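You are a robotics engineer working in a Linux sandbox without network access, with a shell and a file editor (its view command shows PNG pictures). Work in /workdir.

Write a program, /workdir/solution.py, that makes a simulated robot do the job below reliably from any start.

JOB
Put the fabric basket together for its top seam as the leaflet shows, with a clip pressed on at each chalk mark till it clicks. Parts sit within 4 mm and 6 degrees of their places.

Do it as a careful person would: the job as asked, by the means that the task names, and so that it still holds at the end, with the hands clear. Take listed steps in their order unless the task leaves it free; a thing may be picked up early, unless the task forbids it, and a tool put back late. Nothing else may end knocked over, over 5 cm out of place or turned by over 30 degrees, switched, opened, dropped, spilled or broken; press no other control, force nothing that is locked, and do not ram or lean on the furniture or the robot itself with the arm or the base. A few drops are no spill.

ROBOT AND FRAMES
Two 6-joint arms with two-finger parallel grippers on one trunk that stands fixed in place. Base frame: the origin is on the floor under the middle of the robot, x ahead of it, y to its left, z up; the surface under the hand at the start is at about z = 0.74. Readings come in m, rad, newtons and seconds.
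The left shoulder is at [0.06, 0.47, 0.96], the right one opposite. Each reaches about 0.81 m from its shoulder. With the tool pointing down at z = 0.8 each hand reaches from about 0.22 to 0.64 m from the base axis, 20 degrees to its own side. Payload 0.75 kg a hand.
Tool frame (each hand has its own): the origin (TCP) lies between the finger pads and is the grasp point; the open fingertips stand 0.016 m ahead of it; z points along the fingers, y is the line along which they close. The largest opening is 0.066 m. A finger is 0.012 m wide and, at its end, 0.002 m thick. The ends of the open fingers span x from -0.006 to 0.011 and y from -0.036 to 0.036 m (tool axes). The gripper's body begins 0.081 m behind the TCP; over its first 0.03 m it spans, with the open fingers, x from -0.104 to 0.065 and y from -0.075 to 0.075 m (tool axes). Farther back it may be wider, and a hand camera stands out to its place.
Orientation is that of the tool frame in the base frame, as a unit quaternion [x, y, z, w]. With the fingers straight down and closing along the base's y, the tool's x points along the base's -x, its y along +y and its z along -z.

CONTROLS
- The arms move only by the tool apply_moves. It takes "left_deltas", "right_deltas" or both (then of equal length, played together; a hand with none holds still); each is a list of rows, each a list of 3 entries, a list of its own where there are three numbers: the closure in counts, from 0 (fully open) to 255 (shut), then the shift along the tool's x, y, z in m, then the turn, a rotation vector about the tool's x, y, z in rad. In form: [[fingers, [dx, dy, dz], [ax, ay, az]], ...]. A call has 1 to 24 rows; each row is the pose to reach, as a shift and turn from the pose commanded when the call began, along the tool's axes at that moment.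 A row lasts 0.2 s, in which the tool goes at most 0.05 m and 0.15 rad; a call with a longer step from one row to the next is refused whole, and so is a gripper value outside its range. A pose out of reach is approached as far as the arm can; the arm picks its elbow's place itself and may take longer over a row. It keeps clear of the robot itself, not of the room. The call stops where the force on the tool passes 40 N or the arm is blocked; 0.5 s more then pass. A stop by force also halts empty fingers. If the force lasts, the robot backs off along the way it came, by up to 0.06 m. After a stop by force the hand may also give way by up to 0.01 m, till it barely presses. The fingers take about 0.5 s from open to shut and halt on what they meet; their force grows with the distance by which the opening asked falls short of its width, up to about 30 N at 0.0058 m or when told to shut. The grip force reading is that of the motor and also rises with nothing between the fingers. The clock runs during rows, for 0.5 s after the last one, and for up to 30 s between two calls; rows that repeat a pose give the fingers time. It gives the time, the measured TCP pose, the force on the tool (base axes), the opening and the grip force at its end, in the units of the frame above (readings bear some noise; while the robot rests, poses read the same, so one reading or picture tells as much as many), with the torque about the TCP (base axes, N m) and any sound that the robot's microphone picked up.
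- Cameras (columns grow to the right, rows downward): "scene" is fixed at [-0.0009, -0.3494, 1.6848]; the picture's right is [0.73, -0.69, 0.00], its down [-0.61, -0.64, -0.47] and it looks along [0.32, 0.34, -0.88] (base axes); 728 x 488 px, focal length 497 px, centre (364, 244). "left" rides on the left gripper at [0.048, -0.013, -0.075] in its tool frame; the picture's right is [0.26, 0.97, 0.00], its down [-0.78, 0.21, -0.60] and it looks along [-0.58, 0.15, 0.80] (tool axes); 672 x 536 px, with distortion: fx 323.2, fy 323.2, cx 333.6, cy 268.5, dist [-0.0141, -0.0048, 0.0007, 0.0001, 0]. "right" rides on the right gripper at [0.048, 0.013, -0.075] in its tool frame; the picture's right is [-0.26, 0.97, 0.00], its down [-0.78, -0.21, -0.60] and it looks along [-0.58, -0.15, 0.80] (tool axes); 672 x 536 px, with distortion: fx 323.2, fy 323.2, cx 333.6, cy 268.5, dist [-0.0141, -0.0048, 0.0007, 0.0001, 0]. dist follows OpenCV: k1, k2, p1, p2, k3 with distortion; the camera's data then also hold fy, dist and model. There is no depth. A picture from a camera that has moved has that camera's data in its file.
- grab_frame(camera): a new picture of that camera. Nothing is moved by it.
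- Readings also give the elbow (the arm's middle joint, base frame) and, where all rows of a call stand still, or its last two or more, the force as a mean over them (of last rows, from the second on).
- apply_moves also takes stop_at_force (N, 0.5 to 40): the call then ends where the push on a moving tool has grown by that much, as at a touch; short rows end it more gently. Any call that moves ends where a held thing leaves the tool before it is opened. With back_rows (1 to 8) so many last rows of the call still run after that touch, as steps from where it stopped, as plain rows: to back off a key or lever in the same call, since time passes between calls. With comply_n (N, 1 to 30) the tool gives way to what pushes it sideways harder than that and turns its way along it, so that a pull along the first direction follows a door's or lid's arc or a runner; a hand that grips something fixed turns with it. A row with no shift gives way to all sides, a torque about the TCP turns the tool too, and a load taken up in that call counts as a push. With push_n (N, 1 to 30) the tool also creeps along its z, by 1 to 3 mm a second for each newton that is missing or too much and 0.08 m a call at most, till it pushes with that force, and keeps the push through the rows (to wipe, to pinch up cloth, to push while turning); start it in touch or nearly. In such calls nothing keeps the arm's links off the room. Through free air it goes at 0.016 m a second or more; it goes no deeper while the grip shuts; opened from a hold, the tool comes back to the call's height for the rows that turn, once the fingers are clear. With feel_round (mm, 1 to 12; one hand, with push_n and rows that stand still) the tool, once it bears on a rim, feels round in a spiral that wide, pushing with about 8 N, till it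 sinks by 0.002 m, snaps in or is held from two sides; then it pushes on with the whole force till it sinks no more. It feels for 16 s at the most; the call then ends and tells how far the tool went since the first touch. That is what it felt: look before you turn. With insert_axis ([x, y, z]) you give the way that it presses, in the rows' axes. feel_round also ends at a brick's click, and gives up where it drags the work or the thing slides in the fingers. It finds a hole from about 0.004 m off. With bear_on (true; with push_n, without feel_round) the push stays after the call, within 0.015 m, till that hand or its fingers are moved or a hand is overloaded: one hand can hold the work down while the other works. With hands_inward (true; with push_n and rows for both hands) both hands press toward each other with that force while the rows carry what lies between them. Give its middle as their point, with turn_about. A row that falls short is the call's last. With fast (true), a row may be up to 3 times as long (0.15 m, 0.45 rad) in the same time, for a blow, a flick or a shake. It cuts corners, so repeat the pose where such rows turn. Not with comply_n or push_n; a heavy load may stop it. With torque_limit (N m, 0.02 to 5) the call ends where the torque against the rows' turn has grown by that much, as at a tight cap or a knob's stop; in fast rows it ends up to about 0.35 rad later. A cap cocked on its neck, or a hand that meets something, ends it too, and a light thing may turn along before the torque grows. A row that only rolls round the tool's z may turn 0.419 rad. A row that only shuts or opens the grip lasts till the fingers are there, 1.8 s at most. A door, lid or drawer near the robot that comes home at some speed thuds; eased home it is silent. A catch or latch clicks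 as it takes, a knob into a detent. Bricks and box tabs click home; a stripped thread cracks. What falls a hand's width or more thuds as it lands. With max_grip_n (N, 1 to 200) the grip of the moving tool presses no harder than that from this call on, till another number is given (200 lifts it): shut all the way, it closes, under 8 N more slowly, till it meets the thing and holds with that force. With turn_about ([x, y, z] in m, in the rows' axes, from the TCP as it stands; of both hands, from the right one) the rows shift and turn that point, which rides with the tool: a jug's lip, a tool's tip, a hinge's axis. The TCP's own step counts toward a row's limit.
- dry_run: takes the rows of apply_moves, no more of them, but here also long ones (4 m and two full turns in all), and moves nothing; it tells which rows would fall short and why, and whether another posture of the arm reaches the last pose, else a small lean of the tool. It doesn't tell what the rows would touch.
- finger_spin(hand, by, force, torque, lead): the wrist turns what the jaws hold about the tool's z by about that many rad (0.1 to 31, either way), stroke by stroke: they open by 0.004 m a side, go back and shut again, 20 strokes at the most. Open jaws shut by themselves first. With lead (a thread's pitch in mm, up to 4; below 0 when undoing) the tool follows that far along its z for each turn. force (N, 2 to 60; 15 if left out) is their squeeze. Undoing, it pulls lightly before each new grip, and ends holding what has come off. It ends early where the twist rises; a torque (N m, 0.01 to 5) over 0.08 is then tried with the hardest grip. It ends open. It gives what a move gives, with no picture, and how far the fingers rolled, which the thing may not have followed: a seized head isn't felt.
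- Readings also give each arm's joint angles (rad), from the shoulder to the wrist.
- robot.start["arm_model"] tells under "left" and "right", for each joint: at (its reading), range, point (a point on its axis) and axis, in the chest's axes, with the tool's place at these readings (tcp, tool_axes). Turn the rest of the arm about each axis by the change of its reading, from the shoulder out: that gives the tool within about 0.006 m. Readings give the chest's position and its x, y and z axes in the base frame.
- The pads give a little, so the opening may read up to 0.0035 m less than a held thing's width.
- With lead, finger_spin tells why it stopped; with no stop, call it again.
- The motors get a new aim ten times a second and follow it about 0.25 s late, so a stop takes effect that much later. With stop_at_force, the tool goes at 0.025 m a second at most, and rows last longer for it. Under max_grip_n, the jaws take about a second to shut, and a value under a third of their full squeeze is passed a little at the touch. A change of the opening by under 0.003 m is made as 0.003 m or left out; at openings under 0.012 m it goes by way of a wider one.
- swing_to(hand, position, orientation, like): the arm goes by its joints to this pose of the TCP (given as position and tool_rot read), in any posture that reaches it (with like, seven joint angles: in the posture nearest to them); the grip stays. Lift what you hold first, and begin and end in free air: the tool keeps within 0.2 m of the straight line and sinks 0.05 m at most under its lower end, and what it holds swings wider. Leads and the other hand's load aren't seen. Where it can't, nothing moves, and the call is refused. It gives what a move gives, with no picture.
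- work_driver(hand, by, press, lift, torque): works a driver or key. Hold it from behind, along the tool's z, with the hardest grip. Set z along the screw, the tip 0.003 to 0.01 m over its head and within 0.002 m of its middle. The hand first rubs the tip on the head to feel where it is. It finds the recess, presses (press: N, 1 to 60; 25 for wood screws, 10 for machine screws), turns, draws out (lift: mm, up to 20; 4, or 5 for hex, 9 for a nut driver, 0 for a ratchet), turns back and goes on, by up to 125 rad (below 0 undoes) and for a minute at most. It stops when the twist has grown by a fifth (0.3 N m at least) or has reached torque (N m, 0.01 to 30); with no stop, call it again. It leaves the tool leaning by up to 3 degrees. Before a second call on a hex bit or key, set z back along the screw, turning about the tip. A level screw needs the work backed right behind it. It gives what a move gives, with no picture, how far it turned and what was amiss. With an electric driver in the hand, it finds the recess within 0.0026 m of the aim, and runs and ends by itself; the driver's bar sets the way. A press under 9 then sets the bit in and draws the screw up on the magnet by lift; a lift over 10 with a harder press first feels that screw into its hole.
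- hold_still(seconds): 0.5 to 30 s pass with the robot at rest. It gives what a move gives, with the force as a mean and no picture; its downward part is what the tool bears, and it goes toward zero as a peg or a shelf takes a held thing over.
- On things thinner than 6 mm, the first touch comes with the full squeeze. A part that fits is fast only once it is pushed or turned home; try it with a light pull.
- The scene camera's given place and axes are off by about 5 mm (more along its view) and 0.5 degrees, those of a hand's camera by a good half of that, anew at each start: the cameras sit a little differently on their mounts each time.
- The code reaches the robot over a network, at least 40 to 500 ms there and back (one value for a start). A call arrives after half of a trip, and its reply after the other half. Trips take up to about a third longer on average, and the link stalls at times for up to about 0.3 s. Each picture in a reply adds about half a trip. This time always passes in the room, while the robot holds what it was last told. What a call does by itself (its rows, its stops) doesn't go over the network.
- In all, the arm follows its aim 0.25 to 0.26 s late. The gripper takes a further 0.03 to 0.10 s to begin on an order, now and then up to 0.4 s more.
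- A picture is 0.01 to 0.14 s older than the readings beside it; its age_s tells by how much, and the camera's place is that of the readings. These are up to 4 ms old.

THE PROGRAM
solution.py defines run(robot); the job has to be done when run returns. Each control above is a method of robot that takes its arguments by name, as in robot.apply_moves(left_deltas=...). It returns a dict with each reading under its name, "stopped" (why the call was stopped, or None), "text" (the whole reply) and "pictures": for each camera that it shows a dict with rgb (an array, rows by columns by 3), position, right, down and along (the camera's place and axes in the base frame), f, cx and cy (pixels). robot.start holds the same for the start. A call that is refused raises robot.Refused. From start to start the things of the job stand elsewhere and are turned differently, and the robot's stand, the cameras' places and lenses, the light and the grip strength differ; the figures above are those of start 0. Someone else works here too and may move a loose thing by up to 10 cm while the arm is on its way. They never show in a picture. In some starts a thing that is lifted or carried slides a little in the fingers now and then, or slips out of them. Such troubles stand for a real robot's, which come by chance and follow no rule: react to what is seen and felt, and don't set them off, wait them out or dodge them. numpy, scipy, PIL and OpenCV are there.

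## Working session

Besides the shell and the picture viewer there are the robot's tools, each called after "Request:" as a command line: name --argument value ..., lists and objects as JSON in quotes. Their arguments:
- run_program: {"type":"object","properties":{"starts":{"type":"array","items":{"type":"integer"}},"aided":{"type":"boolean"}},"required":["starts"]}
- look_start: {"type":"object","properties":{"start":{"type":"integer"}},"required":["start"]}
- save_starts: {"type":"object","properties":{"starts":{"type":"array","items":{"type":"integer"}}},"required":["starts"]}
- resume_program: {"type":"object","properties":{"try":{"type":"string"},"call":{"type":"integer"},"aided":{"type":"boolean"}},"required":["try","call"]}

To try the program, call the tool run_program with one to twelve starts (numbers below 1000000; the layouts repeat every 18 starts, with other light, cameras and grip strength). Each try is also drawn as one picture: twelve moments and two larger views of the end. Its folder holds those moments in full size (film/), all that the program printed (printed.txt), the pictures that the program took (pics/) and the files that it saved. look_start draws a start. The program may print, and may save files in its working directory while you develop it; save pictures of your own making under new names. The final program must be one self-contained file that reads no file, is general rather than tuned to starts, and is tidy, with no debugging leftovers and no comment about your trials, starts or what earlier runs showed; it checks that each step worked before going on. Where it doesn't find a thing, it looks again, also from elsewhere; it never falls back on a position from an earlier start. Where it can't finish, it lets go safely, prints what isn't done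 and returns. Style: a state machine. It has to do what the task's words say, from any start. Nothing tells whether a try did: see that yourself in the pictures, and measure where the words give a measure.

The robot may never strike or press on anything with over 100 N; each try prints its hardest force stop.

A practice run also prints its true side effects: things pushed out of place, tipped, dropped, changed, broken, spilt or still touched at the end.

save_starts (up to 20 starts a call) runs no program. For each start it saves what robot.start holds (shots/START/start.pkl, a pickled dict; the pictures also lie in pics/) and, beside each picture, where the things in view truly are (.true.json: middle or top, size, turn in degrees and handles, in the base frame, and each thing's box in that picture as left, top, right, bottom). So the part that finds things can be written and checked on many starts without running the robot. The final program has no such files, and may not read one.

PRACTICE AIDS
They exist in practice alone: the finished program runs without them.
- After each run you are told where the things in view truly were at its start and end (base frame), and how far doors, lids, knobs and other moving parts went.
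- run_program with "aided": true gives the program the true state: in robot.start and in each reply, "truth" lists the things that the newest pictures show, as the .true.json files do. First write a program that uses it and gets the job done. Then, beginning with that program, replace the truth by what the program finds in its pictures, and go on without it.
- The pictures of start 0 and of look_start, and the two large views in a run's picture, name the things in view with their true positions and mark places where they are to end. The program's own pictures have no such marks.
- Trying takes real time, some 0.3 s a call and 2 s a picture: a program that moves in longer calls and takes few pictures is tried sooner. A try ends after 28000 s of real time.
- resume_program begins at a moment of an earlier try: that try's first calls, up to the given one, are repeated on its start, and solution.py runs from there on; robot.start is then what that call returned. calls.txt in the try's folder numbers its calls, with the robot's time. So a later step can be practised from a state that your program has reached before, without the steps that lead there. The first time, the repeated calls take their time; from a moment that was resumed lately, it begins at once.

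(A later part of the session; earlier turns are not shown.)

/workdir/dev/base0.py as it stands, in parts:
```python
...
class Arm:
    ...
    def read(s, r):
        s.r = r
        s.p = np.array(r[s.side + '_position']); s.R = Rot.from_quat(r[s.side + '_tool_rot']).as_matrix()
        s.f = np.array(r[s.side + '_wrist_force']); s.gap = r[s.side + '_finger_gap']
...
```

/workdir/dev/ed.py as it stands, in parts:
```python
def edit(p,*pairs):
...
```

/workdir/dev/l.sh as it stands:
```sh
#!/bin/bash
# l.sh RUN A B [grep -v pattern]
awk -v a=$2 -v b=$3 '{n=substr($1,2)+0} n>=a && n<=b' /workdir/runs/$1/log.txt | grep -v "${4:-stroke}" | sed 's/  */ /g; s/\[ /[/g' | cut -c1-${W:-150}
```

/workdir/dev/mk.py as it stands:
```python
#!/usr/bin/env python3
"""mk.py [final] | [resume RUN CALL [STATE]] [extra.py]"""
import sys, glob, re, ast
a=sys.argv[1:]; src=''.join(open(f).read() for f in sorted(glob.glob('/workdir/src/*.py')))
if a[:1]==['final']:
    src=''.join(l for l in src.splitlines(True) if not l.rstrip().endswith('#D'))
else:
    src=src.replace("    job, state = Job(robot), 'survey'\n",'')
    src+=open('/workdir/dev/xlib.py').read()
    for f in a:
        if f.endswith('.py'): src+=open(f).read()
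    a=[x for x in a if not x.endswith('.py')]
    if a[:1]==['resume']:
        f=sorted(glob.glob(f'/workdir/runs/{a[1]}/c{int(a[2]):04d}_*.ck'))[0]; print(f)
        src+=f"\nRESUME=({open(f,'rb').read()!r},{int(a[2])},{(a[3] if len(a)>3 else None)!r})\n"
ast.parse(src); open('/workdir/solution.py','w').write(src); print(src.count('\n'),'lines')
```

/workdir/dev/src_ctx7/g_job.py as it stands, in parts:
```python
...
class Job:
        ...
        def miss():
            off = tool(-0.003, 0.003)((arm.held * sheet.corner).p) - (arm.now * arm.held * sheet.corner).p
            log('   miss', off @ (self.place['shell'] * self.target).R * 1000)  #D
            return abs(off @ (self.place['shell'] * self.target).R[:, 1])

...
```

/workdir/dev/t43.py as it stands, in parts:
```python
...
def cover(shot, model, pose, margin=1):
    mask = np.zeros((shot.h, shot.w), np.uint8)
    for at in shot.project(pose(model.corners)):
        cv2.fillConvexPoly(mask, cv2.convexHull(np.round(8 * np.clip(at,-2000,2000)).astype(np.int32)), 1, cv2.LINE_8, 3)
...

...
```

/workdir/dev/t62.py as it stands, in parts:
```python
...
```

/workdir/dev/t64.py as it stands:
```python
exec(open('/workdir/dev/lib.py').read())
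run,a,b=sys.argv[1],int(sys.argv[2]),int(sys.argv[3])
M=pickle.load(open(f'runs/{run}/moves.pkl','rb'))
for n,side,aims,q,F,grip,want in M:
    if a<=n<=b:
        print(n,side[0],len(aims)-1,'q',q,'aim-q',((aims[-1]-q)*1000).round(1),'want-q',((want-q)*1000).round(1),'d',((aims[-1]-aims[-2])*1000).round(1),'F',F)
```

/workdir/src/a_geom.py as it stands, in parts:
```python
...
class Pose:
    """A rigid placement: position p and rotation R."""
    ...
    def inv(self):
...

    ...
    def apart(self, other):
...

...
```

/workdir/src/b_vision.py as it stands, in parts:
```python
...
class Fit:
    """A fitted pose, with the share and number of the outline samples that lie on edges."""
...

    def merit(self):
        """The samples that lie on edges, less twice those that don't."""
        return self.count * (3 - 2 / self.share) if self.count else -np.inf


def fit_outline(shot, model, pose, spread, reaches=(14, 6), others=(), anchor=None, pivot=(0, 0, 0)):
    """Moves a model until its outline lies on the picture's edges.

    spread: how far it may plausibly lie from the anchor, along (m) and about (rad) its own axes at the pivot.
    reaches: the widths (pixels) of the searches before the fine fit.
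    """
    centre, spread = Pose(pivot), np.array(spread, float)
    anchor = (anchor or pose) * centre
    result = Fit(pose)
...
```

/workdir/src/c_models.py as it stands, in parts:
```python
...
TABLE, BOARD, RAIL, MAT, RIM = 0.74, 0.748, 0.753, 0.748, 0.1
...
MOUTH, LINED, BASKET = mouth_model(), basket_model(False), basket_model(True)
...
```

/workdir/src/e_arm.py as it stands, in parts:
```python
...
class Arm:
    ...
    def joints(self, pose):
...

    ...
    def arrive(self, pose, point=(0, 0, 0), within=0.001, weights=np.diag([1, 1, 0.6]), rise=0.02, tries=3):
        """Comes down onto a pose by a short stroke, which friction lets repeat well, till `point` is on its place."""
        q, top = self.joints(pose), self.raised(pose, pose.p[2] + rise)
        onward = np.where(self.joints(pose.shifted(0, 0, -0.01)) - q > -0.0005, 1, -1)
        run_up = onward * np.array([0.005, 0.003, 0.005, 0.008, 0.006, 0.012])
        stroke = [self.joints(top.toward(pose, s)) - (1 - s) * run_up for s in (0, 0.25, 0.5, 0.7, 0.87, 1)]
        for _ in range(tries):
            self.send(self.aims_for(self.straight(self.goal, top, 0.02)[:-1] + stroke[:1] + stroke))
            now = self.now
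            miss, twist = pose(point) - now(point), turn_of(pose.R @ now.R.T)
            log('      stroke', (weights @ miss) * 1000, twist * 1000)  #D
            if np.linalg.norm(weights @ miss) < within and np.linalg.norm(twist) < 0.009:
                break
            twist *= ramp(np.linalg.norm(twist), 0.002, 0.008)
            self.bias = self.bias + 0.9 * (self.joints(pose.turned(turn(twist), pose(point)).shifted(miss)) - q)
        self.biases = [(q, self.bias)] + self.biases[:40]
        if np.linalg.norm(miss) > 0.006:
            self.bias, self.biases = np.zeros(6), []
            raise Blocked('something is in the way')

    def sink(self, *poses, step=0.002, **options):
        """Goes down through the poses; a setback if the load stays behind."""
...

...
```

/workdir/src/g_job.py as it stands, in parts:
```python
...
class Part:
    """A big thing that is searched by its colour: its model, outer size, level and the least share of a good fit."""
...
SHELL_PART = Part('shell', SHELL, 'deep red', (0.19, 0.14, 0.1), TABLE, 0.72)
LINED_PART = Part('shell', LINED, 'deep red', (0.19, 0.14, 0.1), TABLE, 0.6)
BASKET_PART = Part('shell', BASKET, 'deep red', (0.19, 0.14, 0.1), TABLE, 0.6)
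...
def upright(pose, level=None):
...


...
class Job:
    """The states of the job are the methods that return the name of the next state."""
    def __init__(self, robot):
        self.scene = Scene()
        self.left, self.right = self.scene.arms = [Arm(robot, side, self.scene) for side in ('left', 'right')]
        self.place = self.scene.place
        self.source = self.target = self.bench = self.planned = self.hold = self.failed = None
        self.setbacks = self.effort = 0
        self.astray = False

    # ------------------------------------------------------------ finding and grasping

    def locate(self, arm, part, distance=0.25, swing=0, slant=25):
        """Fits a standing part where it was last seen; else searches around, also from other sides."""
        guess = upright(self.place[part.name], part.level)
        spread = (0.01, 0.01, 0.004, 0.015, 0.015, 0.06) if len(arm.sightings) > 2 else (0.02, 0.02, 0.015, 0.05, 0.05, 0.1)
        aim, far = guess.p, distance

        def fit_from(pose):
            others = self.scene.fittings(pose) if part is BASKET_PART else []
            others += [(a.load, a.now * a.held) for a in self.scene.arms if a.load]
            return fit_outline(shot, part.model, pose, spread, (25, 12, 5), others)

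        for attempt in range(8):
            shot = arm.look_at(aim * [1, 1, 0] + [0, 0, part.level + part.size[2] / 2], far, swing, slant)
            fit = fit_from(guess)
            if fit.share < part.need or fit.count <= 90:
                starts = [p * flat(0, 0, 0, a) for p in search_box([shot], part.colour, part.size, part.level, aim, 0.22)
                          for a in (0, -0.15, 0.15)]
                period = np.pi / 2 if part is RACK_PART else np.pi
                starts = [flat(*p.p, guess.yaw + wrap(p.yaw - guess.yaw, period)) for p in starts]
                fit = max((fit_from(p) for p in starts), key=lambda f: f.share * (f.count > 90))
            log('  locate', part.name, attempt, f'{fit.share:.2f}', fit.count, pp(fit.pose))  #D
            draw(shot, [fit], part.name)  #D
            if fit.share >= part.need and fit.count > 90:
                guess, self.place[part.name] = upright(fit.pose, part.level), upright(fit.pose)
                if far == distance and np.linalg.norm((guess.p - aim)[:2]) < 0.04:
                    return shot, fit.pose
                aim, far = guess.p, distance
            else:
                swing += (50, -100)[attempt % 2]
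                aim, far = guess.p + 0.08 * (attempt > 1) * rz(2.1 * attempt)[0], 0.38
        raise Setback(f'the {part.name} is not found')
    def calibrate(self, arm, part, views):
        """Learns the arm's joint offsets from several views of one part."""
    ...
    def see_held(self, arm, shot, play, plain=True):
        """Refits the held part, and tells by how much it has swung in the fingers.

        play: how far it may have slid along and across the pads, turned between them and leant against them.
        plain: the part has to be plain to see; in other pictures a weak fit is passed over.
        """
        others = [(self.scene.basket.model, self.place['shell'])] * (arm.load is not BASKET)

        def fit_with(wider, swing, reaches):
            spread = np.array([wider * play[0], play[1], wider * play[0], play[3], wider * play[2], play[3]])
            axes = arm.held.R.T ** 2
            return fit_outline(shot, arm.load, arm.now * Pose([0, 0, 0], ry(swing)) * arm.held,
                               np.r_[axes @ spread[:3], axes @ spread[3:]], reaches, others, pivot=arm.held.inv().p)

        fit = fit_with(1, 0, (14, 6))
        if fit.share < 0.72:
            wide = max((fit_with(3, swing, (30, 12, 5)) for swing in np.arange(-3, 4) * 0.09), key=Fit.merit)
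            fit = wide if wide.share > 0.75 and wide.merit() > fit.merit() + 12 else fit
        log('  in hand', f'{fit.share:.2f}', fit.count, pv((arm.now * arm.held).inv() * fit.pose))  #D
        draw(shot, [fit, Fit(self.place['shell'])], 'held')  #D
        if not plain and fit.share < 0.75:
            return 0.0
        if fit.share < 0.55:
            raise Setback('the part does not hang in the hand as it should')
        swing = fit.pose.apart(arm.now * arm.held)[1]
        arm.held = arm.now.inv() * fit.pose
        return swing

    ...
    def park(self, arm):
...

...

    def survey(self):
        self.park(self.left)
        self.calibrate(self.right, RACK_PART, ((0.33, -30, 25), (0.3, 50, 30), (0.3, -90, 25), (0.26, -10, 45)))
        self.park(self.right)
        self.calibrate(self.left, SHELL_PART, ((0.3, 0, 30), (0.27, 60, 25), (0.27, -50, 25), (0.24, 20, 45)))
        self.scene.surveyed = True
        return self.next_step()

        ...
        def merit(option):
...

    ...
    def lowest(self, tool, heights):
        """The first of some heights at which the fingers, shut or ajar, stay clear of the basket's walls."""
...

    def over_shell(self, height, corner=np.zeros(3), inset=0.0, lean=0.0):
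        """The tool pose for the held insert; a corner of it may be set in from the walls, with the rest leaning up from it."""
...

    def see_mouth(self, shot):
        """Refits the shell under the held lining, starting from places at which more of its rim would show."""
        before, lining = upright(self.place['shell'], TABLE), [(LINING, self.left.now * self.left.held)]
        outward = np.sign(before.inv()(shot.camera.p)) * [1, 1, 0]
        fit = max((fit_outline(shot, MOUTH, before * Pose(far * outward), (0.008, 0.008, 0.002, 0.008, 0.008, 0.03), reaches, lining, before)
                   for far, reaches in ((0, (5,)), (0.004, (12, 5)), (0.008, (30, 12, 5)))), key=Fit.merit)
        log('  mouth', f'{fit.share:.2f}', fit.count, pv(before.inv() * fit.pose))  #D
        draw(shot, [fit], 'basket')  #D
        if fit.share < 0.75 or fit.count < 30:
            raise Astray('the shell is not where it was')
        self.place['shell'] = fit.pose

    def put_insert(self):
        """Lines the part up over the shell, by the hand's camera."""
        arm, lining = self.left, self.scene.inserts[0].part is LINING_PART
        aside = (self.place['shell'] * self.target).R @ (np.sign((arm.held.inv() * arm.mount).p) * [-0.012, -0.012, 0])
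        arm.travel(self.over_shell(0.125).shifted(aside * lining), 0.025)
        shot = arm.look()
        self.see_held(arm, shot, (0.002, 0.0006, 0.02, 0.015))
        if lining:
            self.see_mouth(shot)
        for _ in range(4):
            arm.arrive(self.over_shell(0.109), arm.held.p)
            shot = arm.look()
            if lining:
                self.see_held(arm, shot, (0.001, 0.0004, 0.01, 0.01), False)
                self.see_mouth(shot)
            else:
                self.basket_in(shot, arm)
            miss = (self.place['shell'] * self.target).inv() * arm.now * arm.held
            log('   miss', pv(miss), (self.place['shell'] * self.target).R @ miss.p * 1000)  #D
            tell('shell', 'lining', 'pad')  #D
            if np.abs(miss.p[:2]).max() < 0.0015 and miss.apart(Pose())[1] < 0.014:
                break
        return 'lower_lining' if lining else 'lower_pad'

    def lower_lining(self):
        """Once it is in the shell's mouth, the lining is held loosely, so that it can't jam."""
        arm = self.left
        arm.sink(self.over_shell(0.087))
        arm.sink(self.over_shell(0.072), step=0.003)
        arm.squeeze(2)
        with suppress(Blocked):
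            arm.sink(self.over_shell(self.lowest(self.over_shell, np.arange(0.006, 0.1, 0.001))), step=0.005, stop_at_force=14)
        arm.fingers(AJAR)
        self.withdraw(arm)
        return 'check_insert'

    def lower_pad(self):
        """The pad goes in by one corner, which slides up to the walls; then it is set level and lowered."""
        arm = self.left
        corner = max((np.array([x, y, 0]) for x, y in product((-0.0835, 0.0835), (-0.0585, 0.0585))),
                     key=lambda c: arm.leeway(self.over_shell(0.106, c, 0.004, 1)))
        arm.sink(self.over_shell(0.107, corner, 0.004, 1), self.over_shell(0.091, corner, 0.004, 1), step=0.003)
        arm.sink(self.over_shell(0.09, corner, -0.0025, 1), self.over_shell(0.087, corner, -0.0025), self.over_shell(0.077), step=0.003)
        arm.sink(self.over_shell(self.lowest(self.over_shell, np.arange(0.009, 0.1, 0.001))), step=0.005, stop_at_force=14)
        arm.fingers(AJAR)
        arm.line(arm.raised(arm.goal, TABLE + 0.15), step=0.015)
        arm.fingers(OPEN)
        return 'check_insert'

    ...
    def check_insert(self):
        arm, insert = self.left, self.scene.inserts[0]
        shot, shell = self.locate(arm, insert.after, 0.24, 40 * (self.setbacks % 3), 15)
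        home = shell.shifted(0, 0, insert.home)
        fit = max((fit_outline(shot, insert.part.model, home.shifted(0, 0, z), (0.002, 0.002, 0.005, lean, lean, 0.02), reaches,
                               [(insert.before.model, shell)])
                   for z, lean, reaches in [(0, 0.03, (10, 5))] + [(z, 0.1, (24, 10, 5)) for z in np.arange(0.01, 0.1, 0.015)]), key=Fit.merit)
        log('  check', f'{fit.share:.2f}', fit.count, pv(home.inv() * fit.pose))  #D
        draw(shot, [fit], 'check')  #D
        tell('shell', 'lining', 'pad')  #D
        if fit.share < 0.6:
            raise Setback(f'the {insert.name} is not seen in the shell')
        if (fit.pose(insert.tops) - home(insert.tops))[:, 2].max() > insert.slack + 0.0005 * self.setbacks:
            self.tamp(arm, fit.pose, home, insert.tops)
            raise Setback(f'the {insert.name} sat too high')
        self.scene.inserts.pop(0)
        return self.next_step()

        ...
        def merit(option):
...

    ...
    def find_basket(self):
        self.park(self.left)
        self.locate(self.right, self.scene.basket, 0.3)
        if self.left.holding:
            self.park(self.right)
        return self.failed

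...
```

View /workdir/v/a.png

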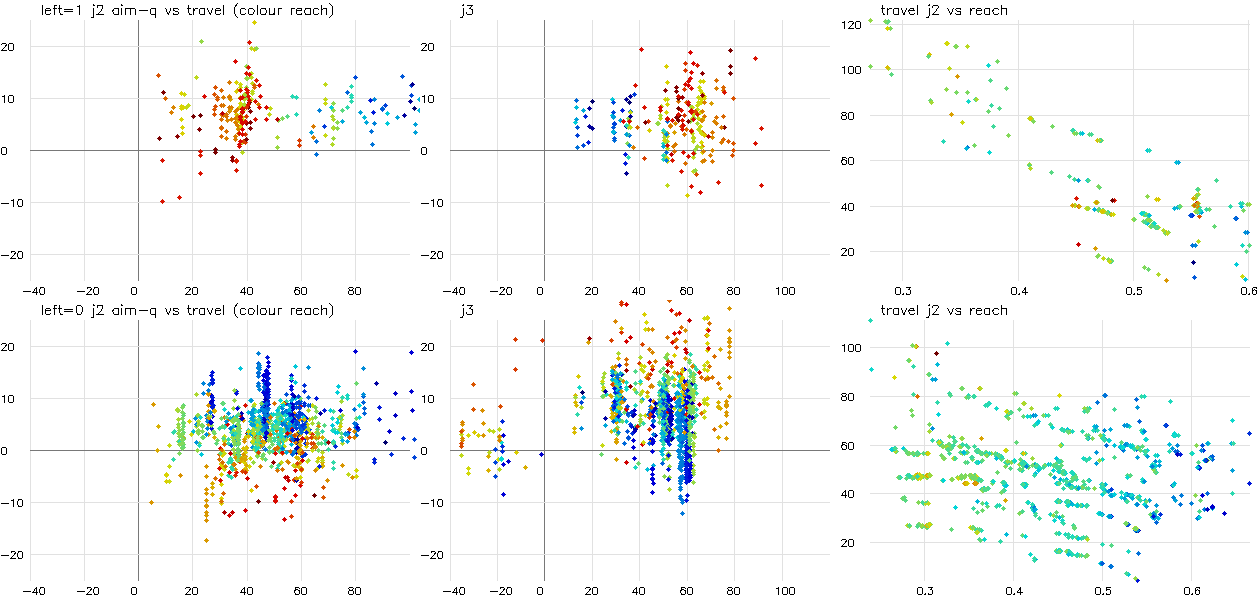

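```bash
cd /workdir && W=150 dev/l.sh 031_start51 44 100 "TRUE bas\|TRUE str" | head -90; python3 dev/t64.py 031_start51 54 64
```

```text
[45] locate pad 0 0.91 116 [314.22 352.35 753.61] yaw -69.7 lean [0.06 -0.08]
[47] locate pad 1 1.00 164 [314.24 353.71 752.56] yaw -69.8 lean [-0.47 0.05]
[50] before 0.98 118 [0.66 -0.15 1.15] rot [0.14 -0.26 -0.04]
[51] stroke [-1.35 0.46 -0.73] [2.68 4.59 7.28]
[52] stroke [-2.34 1.2 0.38] [-1.66 5.74 -2.59]
[53] stroke [-0.24 -0.13 0.17] [1.48 5.77 0.38]
[54] grasp [0. 0. 30.] rot [180. -0. 0.] [0.75 -0.14 -0.86] rot [-0.04 -0.07 -0.44] 0.0038
[55] STATE put_insert t=109
[58] in hand 0.96 46 [0.06 -0.26 -1.54] rot [-0.31 -0.71 -0.21]
[59] stroke [0.66 0.17 -0.11] [1.49 -0.03 2.66]
[60] basket 0.86 18 [-0.49 1.75 0.22] rot [-0.03 -0.03 0.34]
[60] miss [0.29 -1.17 113.49] rot [0.02 0.12 -0.49] [1.14 0.09 113.49]
[60] STATE lower_pad t=121
[61] sink [-0.64 -0.85 -1.04] [4.59 -1.63 -2.57] [2.2 -1.3 1. ]
[62] sink [1.8 -0.56 2.01] [-1.66 2.6 3.23] [-6.3 6.9 1.7]
[63] sink [1.28 -1.26 4.18] [-3.16 1.21 -2.49] [-2.1 2.4 9.7]
[63] SETBACK in lower_pad: it does not go in
[63] STATE recover t=135
[64] STATE put_insert t=137
[66] in hand 0.91 31 [0.1 0.04 0.47] rot [0.02 -0.09 -0.12]
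[67] stroke [0.45 0.44 1.97] [-5.11 -5.63 1.81]
[68] stroke [0.23 -1.86 2.16] [-9.05 -1.26 2.29]
[69] stroke [-2.38 0.91 -2.95] [5.22 3.78 -4.84]
[70] basket 0.93 37 [-1.1 2.2 -0.84] rot [-0.16 -0.03 0.24]
[70] miss [0.46 -4.95 114.97] rot [-0.11 0.27 0.04] [4.64 -0.15 114.98]
[71] stroke [1.69 -0.08 0.46] [6.84 -0.08 2.35]
[72] stroke [-1.16 -0.55 -0.89] [-3.36 -0.52 -3.89]
[73] stroke [0.82 0.9 -0.52] [-0.15 2.19 1.11]
[74] basket 0.44 20 [0.65 -0.52 -0.48] rot [0.03 0.05 0.16]
[74] miss [-1.79 1.6 109.5 ] rot [-0.32 -0.11 -0.22] [-1.72 -1.5 109.5 ]
[75] stroke [0.06 0.89 0.67] [-3.1 -1.25 -5.04]
[76] stroke [0.29 1.31 -0.78] [4.11 2.36 0.9 ]
[77] stroke [-0.54 -1.61 0.65] [1. -0.75 1.42]
[78] basket 0.95 59 [-1.03 1.29 -3.13] rot [-0.12 -0.05 -0.02]
[78] miss [2.9 -1.94 110.56] rot [0.19 0.17 -0.07] [2.02 2.58 110.57]
[79] stroke [-1.02 -1.12 0.26] [0.51 5.32 4.7 ]
[80] stroke [0.91 1.17 -0.95] [1.35 -4.16 -0.63]
[81] stroke [-0.06 1.09 -0. ] [1.55 -1.51 1.17]
[82] basket 0.94 33 [-0.46 0.94 -5.56] rot [0.05 0.08 0.16]
[82] miss [-0.87 -0.79 111.44] rot [-0.1 -0.03 -0.22] [0.8 -0.81 111.44]
[82] STATE lower_pad t=167
[83] sink [1.34 0.67 6.28] [-5.62 -7.6 4.17] [1.5 0.2 9.4]
[83] SETBACK in lower_pad: it does not go in
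[83] STATE recover t=172
[84] STATE put_insert t=173
[86] in hand 0.79 37 [1.19 -0.18 1.32] rot [0.09 -3.39 0.87]
[87] stroke [-0.5 1.84 -3.59] [9.95 4.31 3.7 ]
[88] stroke [0.44 0.09 -1.81] [7.33 4.26 1.81]
[89] stroke [-1.59 -0.2 1.22] [-2.57 3.52 -8.26]
[90] basket 0.81 61 [2.16 -5.09 4.28] rot [-0.03 -0.21 -0.39]
[90] miss [-1.31 3.36 97.13] rot [-0.1 0.12 0.86] [-3.59 -1.25 97.12]
[91] stroke [1.33 -0.97 3.31] [-9.46 -10.37 6.3 ]
[92] stroke [0.91 -1.28 -0.15] [-3.1 -2.22 -5.43]
[93] stroke [0.09 1.26 -0.69] [-1.83 -0.57 0.81]
[94] basket 0.90 18 [-1.11 1.54 0.42] rot [-0.01 -0.03 0.2 ]
[94] miss [-0.51 -1.55 114. ] rot [0.02 -0.29 -0.25] [1.46 -0.73 114. ]
[95] stroke [-0.53 -0.55 0.49] [2.39 -2.38 -3.26]
[96] basket 0.83 40 [-0.97 1.9 -2.2 ] rot [0.07 -0.11 -0.08]
[96] miss [1.75 -2.21 110.81] rot [0.05 0.24 0.27] [2.5 1.25 110.81]
[97] stroke [-0.9 -1.21 -0.14] [4.48 1.6 -4. ]
[98] stroke [0.68 -0.55 -0.07] [-1.16 2.41 -0.06]
[99] basket 0.40 18 [1.42 -1.84 0.57] rot [-0.01 0.03 0.15]
[99] miss [-1.22 2.43 106.34] rot [-0.05 -0.23 -0.15] [-2.57 -0.87 106.34]
[99] STATE lower_pad t=197
[100] sink [-0.2 -0.21 -0.46] [1.65 -1.69 -3.5 ] [1.6 -1.8 1.8]
54 l 2 q [-0.43  0.23  2.38 -0.08  0.51 -2.35] aim-q [  1.2   5.7   6.7  25.2   4.2 -21.3] want-q [ -1.8  -1.1  -3.6   0.8   6.  -10.1] d [0. 0. 0. 0. 0. 0.] F [-0.1 -0.3  2.9]
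55 l 4 q [-0.43  0.12  2.36 -0.08  0.64 -2.36] aim-q [  2.5  -9.   -8.6  20.6   2.8 -15.4] want-q [-0.5  4.6 -3.3 -3.8 -2.9 -4.1] d [  0.  -23.6  -4.9  -0.   28.5   0. ] F [-0.1  0.4 -6.3]
56 l 24 q [-0.62  0.35  1.48 -0.08  1.28 -0.63] aim-q [-10.1  11.5 -14.2  10.7   8.   -9.1] want-q [-180.1  437.2 -595.2    2.2  158.4 1529.2] d [-10.2  25.4 -38.4   0.   13.   90.6] F [-6.3  3.9 -2.2]
57 l 18 q [-0.8   0.78  0.9  -0.08  1.44  0.89] aim-q [  0.   19.5 -10.9   3.8   5.2   6.6] want-q [ 3.7  5.4 -7.6 -4.9  2.3  5.1] d [  0.    7.9  67.9   0.  -67.7  -0.1] F [ 1.9 -0.8  1.1]
59 l 7 q [-0.79  0.79  0.93 -0.1   1.39  0.9 ] aim-q [ 2.1 16.9 -8.1  9.8  5.8 -0.6] want-q [ 0.6  2.9 -4.7  1.1  2.9 -2.2] d [ 0.7  2.2  6.   1.  -7.9  1.7] F [ 2.  -1.7  2.6]
61 l 21 q [-0.81  0.66  1.22 -0.08  1.07  0.88] aim-q [-0.1 10.8 -0.8  3.6  1.5 -1.6] want-q [ 3.5 -3.3  2.5 -5.  -1.4  2.5] d [ 0.   3.   3.9 -0.  -6.9  0.1] F [ 2.2 -1.3  1. ]
62 l 23 q [-0.79  0.83  0.98 -0.1   1.31  0.89] aim-q [-3.   8.4 -1.3  3.8 -9.7 -0.1] want-q [ -2.7  -5.7  17.7   3.1 -12.6  -0.1] d [-0.6  6.6 -3.9 -0.  -2.7 -0.6] F [-6.3  6.9  1.7]
63 l 14 q [-0.8   0.92  1.04 -0.1   1.16  0.9 ] aim-q [ -1.3  14.8  10.1   4.  -10.   -3.1] want-q [ -1.2   0.8  13.5   3.3 -12.9  -4.7] d [ 0.   8.   1.5 -0.1 -9.6  0.1] F [-2.1  2.4  9.7]
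64 l 4 q [-0.8   0.89  1.03 -0.1   1.21  0.89] aim-q [ -1.  -23.9  -9.    4.9   3.6   1.2] want-q [ -0.9 -17.6  10.    2.9  -6.8   2.1] d [  0.  -11.1  -5.    0.4  16.1  -0.9] F [ 0.5 -1.1 -5.6]
```

```bash
cd /workdir && python3 dev/t62.py; W=150 dev/l.sh 031_start52 55 66; cat dev/ed.py dev/names.py
```

```text
57 shell 0.51 113 [ 3.61  4.2  -0.17] rot [ 0.47 -0.04 -0.2 ]
57 lined 0.46 134 [ 3.53  4.26 -0.56] rot [ 0.52  0.02 -0.23]
    lining 0.82 73 [ 0.72  0.03 57.63] rot [ 1.03 -2.12  0.15]
59 shell 0.49 124 [3.69 5.66 2.  ] rot [ 0.99 -0.02 -0.29]
59 lined 0.46 160 [3.71 6.03 1.43] rot [ 1.32 -0.07 -0.27]
    lining 0.76 93 [ 2.24  2.68 53.65] rot [-1.06 -1.65  0.05]
65 shell 0.55 114 [6.63 1.82 1.81] rot [-0.28 -0.29 -0.3 ]
65 lined 0.63 171 [7.05 1.82 1.53] rot [-0.27 -0.74 -0.33]
    lining 0.92 105 [ 0.52  0.49 57.76] rot [ 1.02 -1.06  0.05]
72 shell 0.61 130 [5.75 1.01 2.32] rot [-0.71 -0.2  -0.37]
72 lined 0.62 195 [5.89 0.97 2.38] rot [-1.03 -0.55 -0.44]
    lining 0.85 64 [ 0.97 -1.13 56.94] rot [ 1.43 -1.33 -0.21]
[55] STATE check_insert t=111
[57] locate shell 0 0.00 0 [229.69 -236.01 740. ] yaw -18.9 lean [0. 0.]
[59] locate shell 1 0.00 0 [228.36 233.45 740. ] yaw -102.9 lean [-0.03 0.03]
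[61] locate shell 2 0.00 0 [229.69 163.99 740. ] yaw -137.6 lean [0. -0.]
[63] locate shell 3 0.00 0 [190.47 -166.29 740. ] yaw -80.5 lean [0. 0.]
[65] locate shell 4 0.64 173 [475.04 -0.45 741.53] yaw -77.9 lean [0.07 0.76]
def edit(p,*pairs):
    p='/workdir/src/'+p; s=open(p).read()
    for a,b in pairs:
        if isinstance(a,tuple):
            assert s.count(a[0])==1,(s.count(a[0]),a[0]); i=s.index(a[0]); j=s.index(a[1],i) if a[1] else len(s); s=s[:i]+b+s[j:]
        else:
            assert s.count(a)==1,(s.count(a),a); s=s.replace(a,b)
    open(p,'w').write(s)
import ast, builtins, sys, symtable, re
src=open('/workdir/solution.py').read()
top=symtable.symtable(src,'s','exec'); defined={s.get_name() for s in top.get_symbols() if s.is_assigned() or s.is_imported() or s.is_namespace()}|set(dir(builtins))
def walk(t):
    for s in t.get_symbols():
        if s.is_global() and s.is_referenced() and s.get_name() not in defined: print('undefined',s.get_name(),'in',t.get_name())
    for c in t.get_children(): walk(c)
walk(top)
tree=ast.parse(src)
attrs={n.attr for n in ast.walk(tree) if isinstance(n,ast.Attribute) and isinstance(n.ctx,ast.Store)}|{n.name for n in ast.walk(tree) if isinstance(n,ast.FunctionDef)}
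for n in ast.walk(tree):
    if isinstance(n,ast.Attribute) and isinstance(n.value,ast.Name) and n.value.id in('self','arm','scene','sheet','insert','shot','fit','clip') and n.attr not in attrs: print('attr?',n.value.id,n.attr,n.lineno)
for n in ast.walk(tree):
    names=[n.name] if isinstance(n,(ast.FunctionDef,ast.ClassDef)) else [n.id] if isinstance(n,ast.Name) and isinstance(n.ctx,ast.Store) and n.id.isupper() else [n.attr] if isinstance(n,ast.Attribute) and isinstance(n.ctx,ast.Store) else []
    for k in names:
        if len(re.findall(r'\b'+k+r'\b',src))<2: print('unused',k)
```

View /workdir/v/a.png

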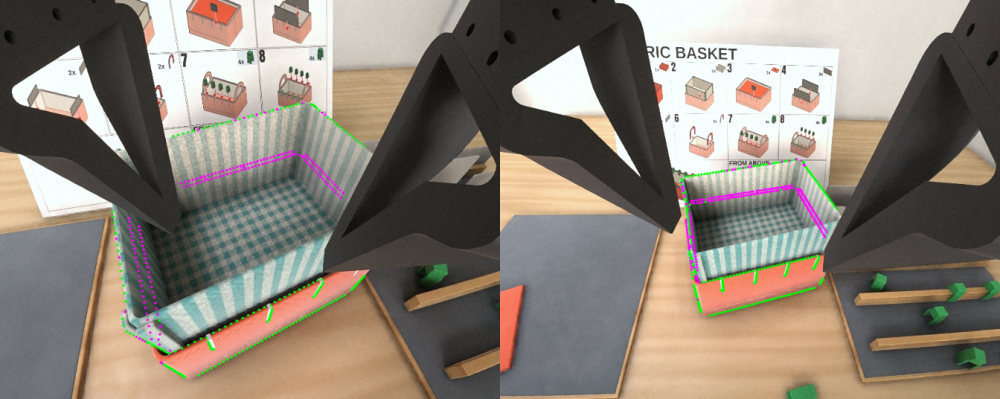

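```bash
cd /workdir && cat > /tmp/e.py <<'E'
exec(open('dev/ed.py').read())
edit('b_vision.py',
(('    def merit(self):','def fit_outline'),'''    def merit(self, penalty=2.0):
        """The samples that lie on edges, less a multiple of those that don't."""
        return self.count * (1 + penalty - penalty / self.share) if self.count else -np.inf


'''))
edit('e_arm.py',
("""        run_up = onward * np.array([0.005, 0.003, 0.005, 0.008, 0.006, 0.012])
""","""        run_up = onward * np.array([0.005, 0.003, 0.005, 0.008, 0.006, 0.012])
        if onward[1] > 0:
            run_up[1] = np.clip(0.027 - (q - self.joints(top))[1], 0.003, 0.027)
"""))
edit('g_job.py',
("LINED_PART = Part('shell', LINED, 'deep red', (0.19, 0.14, 0.1), TABLE, 0.6)","LINED_PART = Part('shell', LINED, 'stripes', (0.19, 0.14, 0.1), TABLE, 0.6)"),
("""        self.setbacks = self.effort = 0
        self.astray = False
""","""        self.setbacks = self.effort = 0
        self.astray, self.skew = False, Pose()
"""),
("def locate(self, arm, part, distance=0.25, swing=0, slant=25):","def locate(self, arm, part, distance=0.25, swing=0, slant=25, hidden=0.0):"),
('''"""Fits a standing part where it was last seen; else searches around, also from other sides."""''',
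 '''"""Fits a standing part where it was last seen; else searches around, also from other sides.

        hidden: the share of its outline that something else may cover.
        """'''),
("fit = max((fit_from(p) for p in starts), key=lambda f: f.share * (f.count > 90))","fit = max([fit] + [fit_from(p) for p in starts], key=lambda f: f.share * (f.count > 90))"),
("if fit.share >= part.need and fit.count > 90:","if fit.share >= part.need * (1 - hidden) and fit.count > 90:"),
("""            wide = max((fit_with(3, swing, (30, 12, 5)) for swing in np.arange(-3, 4) * 0.09), key=Fit.merit)
            fit = wide if wide.share > 0.75 and wide.merit() > fit.merit() + 12 else fit
""","""            wide = max((fit_with(3, swing, (30, 12, 5)) for swing in np.arange(-3, 4) * 0.09), key=lambda f: f.merit(0.5))
            fit = wide if wide.share > 0.75 and wide.merit(0.5) > fit.merit(0.5) + 10 else fit
"""),
(("        self.park(self.right)\n        self.calibrate(self.left","        self.scene.surveyed = True"),
"""        by_right = upright(self.locate(self.right, SHELL_PART, 0.3)[1], TABLE)
        self.park(self.right)
        self.calibrate(self.left, SHELL_PART, ((0.3, 0, 30), (0.27, 60, 25), (0.27, -50, 25), (0.24, 20, 45)))
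        if (np.array(self.place['shell'].apart(by_right)) < [0.035, 0.1]).all():
            self.skew = self.place['shell'] * by_right.inv()
"""),
("""    def survey(self):
""",'''    def survey(self):
        """Each arm learns its offsets; skew is what then remains between the right arm's view and the left one's."""
'''),
("if fit.share < 0.75 or fit.count < 30:","if fit.share < 0.75 or fit.count < 12:"),
("if np.abs(miss.p[:2]).max() < 0.0015 and miss","if np.abs(miss.p[:2]).max() < (0.0015 if lining else 0.0025) and miss"),
("""        arm.sink(self.over_shell(self.lowest(self.over_shell, np.arange(0.009, 0.1, 0.001))), step=0.005, stop_at_force=14)
""","""        with suppress(Blocked):
            arm.sink(self.over_shell(self.lowest(self.over_shell, np.arange(0.009, 0.1, 0.001))), step=0.005, stop_at_force=14)
"""),
("self.locate(arm, insert.after, 0.24, 40 * (self.setbacks % 3), 15)","self.locate(arm, insert.after, 0.24, 40 * (self.setbacks % 3), 15, 0.4)"),
("""        if self.left.holding:
            self.park(self.right)
        return self.failed""","""        if self.scene.inserts:
            self.place['shell'] = self.skew * self.place['shell']
            self.park(self.right)
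        return self.failed"""),
)
E
python3 /tmp/e.py && python3 dev/mk.py resume 031_start52 55 && python3 dev/names.py && cat > dev/x_skew.py <<'E'
Job.skew = Pose()
Job.planned = Job.hold = None
E
cat dev/x_stop.py; cat dev/x_short.py
```

```text
/workdir/runs/031_start52/c0055_check_insert.ck
2055 lines
attr? shot __dict__ 2013
unused run
unused __mul__
unused __call__
unused __getattr__

Job.choose_bench = lambda self: None

def run(robot):
    job, _ = dev_job(robot); arm = job.right; R = DEV['robot']
    def show(tag): print(tag, 'q-aim', (arm.q - arm.aim) * 1000, 't', R.last['time_s'], arm.now.p)
    a = np.array([1.21, 0.09, 2.5, -0.66, 0.46, 1.62]); b = np.array([0.64, 0.05, 2.52, 0.74, 0.45, -1.58])
    top = arm.joints(pose_at('right', a).shifted(0, 0, 0.15))
    arm.send([top]); show('top')
    arm.send([a]); show('a')
    try: arm.send([b])
    except Blocked as e: print(e)
    show('b')
    arm.rise(0.1); show('up')
    arm.travel(Pose([0.5, -0.45, 0.9], DOWN)); show('far')
    arm.travel(Pose([0.35, -0.2, 0.95], DOWN)); show('far')
    try: arm.send([arm.aim + [0, 0, 0, 0, 0.9, 0]])
    except Blocked as e: print(e)
    show('limit')
    arm.travel(Pose([0.5, -0.45, 0.9], DOWN)); show('far')
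```

```bash
cd /workdir && head -c 200 dev/x_stop.py; echo; python3 dev/mk.py resume 031_start52 55 dev/x_skew.py dev/x_stop.py; tail -c 300 solution.py | cut -c1-100
```

```text
Job.choose_bench = lambda self: None

/workdir/runs/031_start52/c0055_check_insert.ck
2059 lines
0\x00\x00\x00\x00\x00\x00\x00\x00\x00\x00\x00\x00\x00\xf0?\x94t\x94bu\x87\x94e\x86\x94\x86\x94\x8c\x
```

Request:
resume_program --try "031_start52" --call 55 --aided true

```text
start 52: the program ran to its end; ended at 242 s after 56 calls; force stops 0; side effects: none; picture: runs/032_start52/film.png
truly, at the start (base frame, m): basket shell middle [0.485, 0.013, 0.79], turned -77.0 degrees; striped lining middle [0.531, 0.32, 0.796], turned -90.0 degrees; base pad middle [0.366, 0.41, 0.765], turned -67.0 degrees; long stiffener middle [0.573, -0.198, 0.794], turned -90.0 degrees; short stiffener middle [0.572, -0.35, 0.777], turned -90.0 degrees; basket handle middle [0.469, -0.188, 0.8], turned -90.0 degrees; long stiffener middle [0.523, -0.198, 0.794], turned -90.0 degrees; short stiffener middle [0.522, -0.35, 0.777], turned -90.0 degrees; basket handle middle [0.469, -0.332, 0.8], turned -90.0 degrees; binding clip middle [0.431, -0.179, 0.764], turned 59.0 degrees; binding clip middle [0.379, -0.242, 0.764], turned 93.0 degrees; binding clip middle [0.409, -0.29, 0.769], turned -90.0 degrees; binding clip middle [0.409, -0.35, 0.769], turned -90.0 degrees; binding clip middle [0.304, -0.037, 0.749], turned -170.0 degrees; binding clip middle [0.324, -0.259, 0.764], turned 151.0 degrees; binding clip middle [0.316, -0.326, 0.764], turned 172.0 degrees
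truly, at the end (base frame, m): basket shell middle [0.481, 0.012, 0.79], turned -75.0 degrees; striped lining middle [0.481, 0.012, 0.792], turned 105.0 degrees; base pad middle [0.48, 0.011, 0.765], turned 105.0 degrees; long stiffener middle [0.573, -0.198, 0.794], turned -90.0 degrees; short stiffener middle [0.572, -0.35, 0.777], turned -90.0 degrees; basket handle middle [0.469, -0.188, 0.8], turned -90.0 degrees; long stiffener middle [0.523, -0.198, 0.794], turned -90.0 degrees; short stiffener middle [0.522, -0.35, 0.777], turned -90.0 degrees; basket handle middle [0.469, -0.332, 0.8], turned -90.0 degrees; binding clip middle [0.431, -0.179, 0.764], turned 59.0 degrees; binding clip middle [0.379, -0.242, 0.764], turned 93.0 degrees; binding clip middle [0.409, -0.29, 0.769], turned -90.0 degrees; binding clip middle [0.409, -0.35, 0.769], turned -90.0 degrees; binding clip middle [0.304, -0.037, 0.749], turned -170.0 degrees; binding clip middle [0.324, -0.259, 0.764], turned 151.0 degrees; binding clip middle [0.316, -0.326, 0.764], turned 172.0 degrees
Setback in check_insert: the lining sat too high
```

```bash
cd /workdir && python3 dev/mk.py && python3 dev/names.py
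```

```text
2053 lines
attr? shot __dict__ 2013
unused run
unused __mul__
unused __call__
unused __getattr__
```

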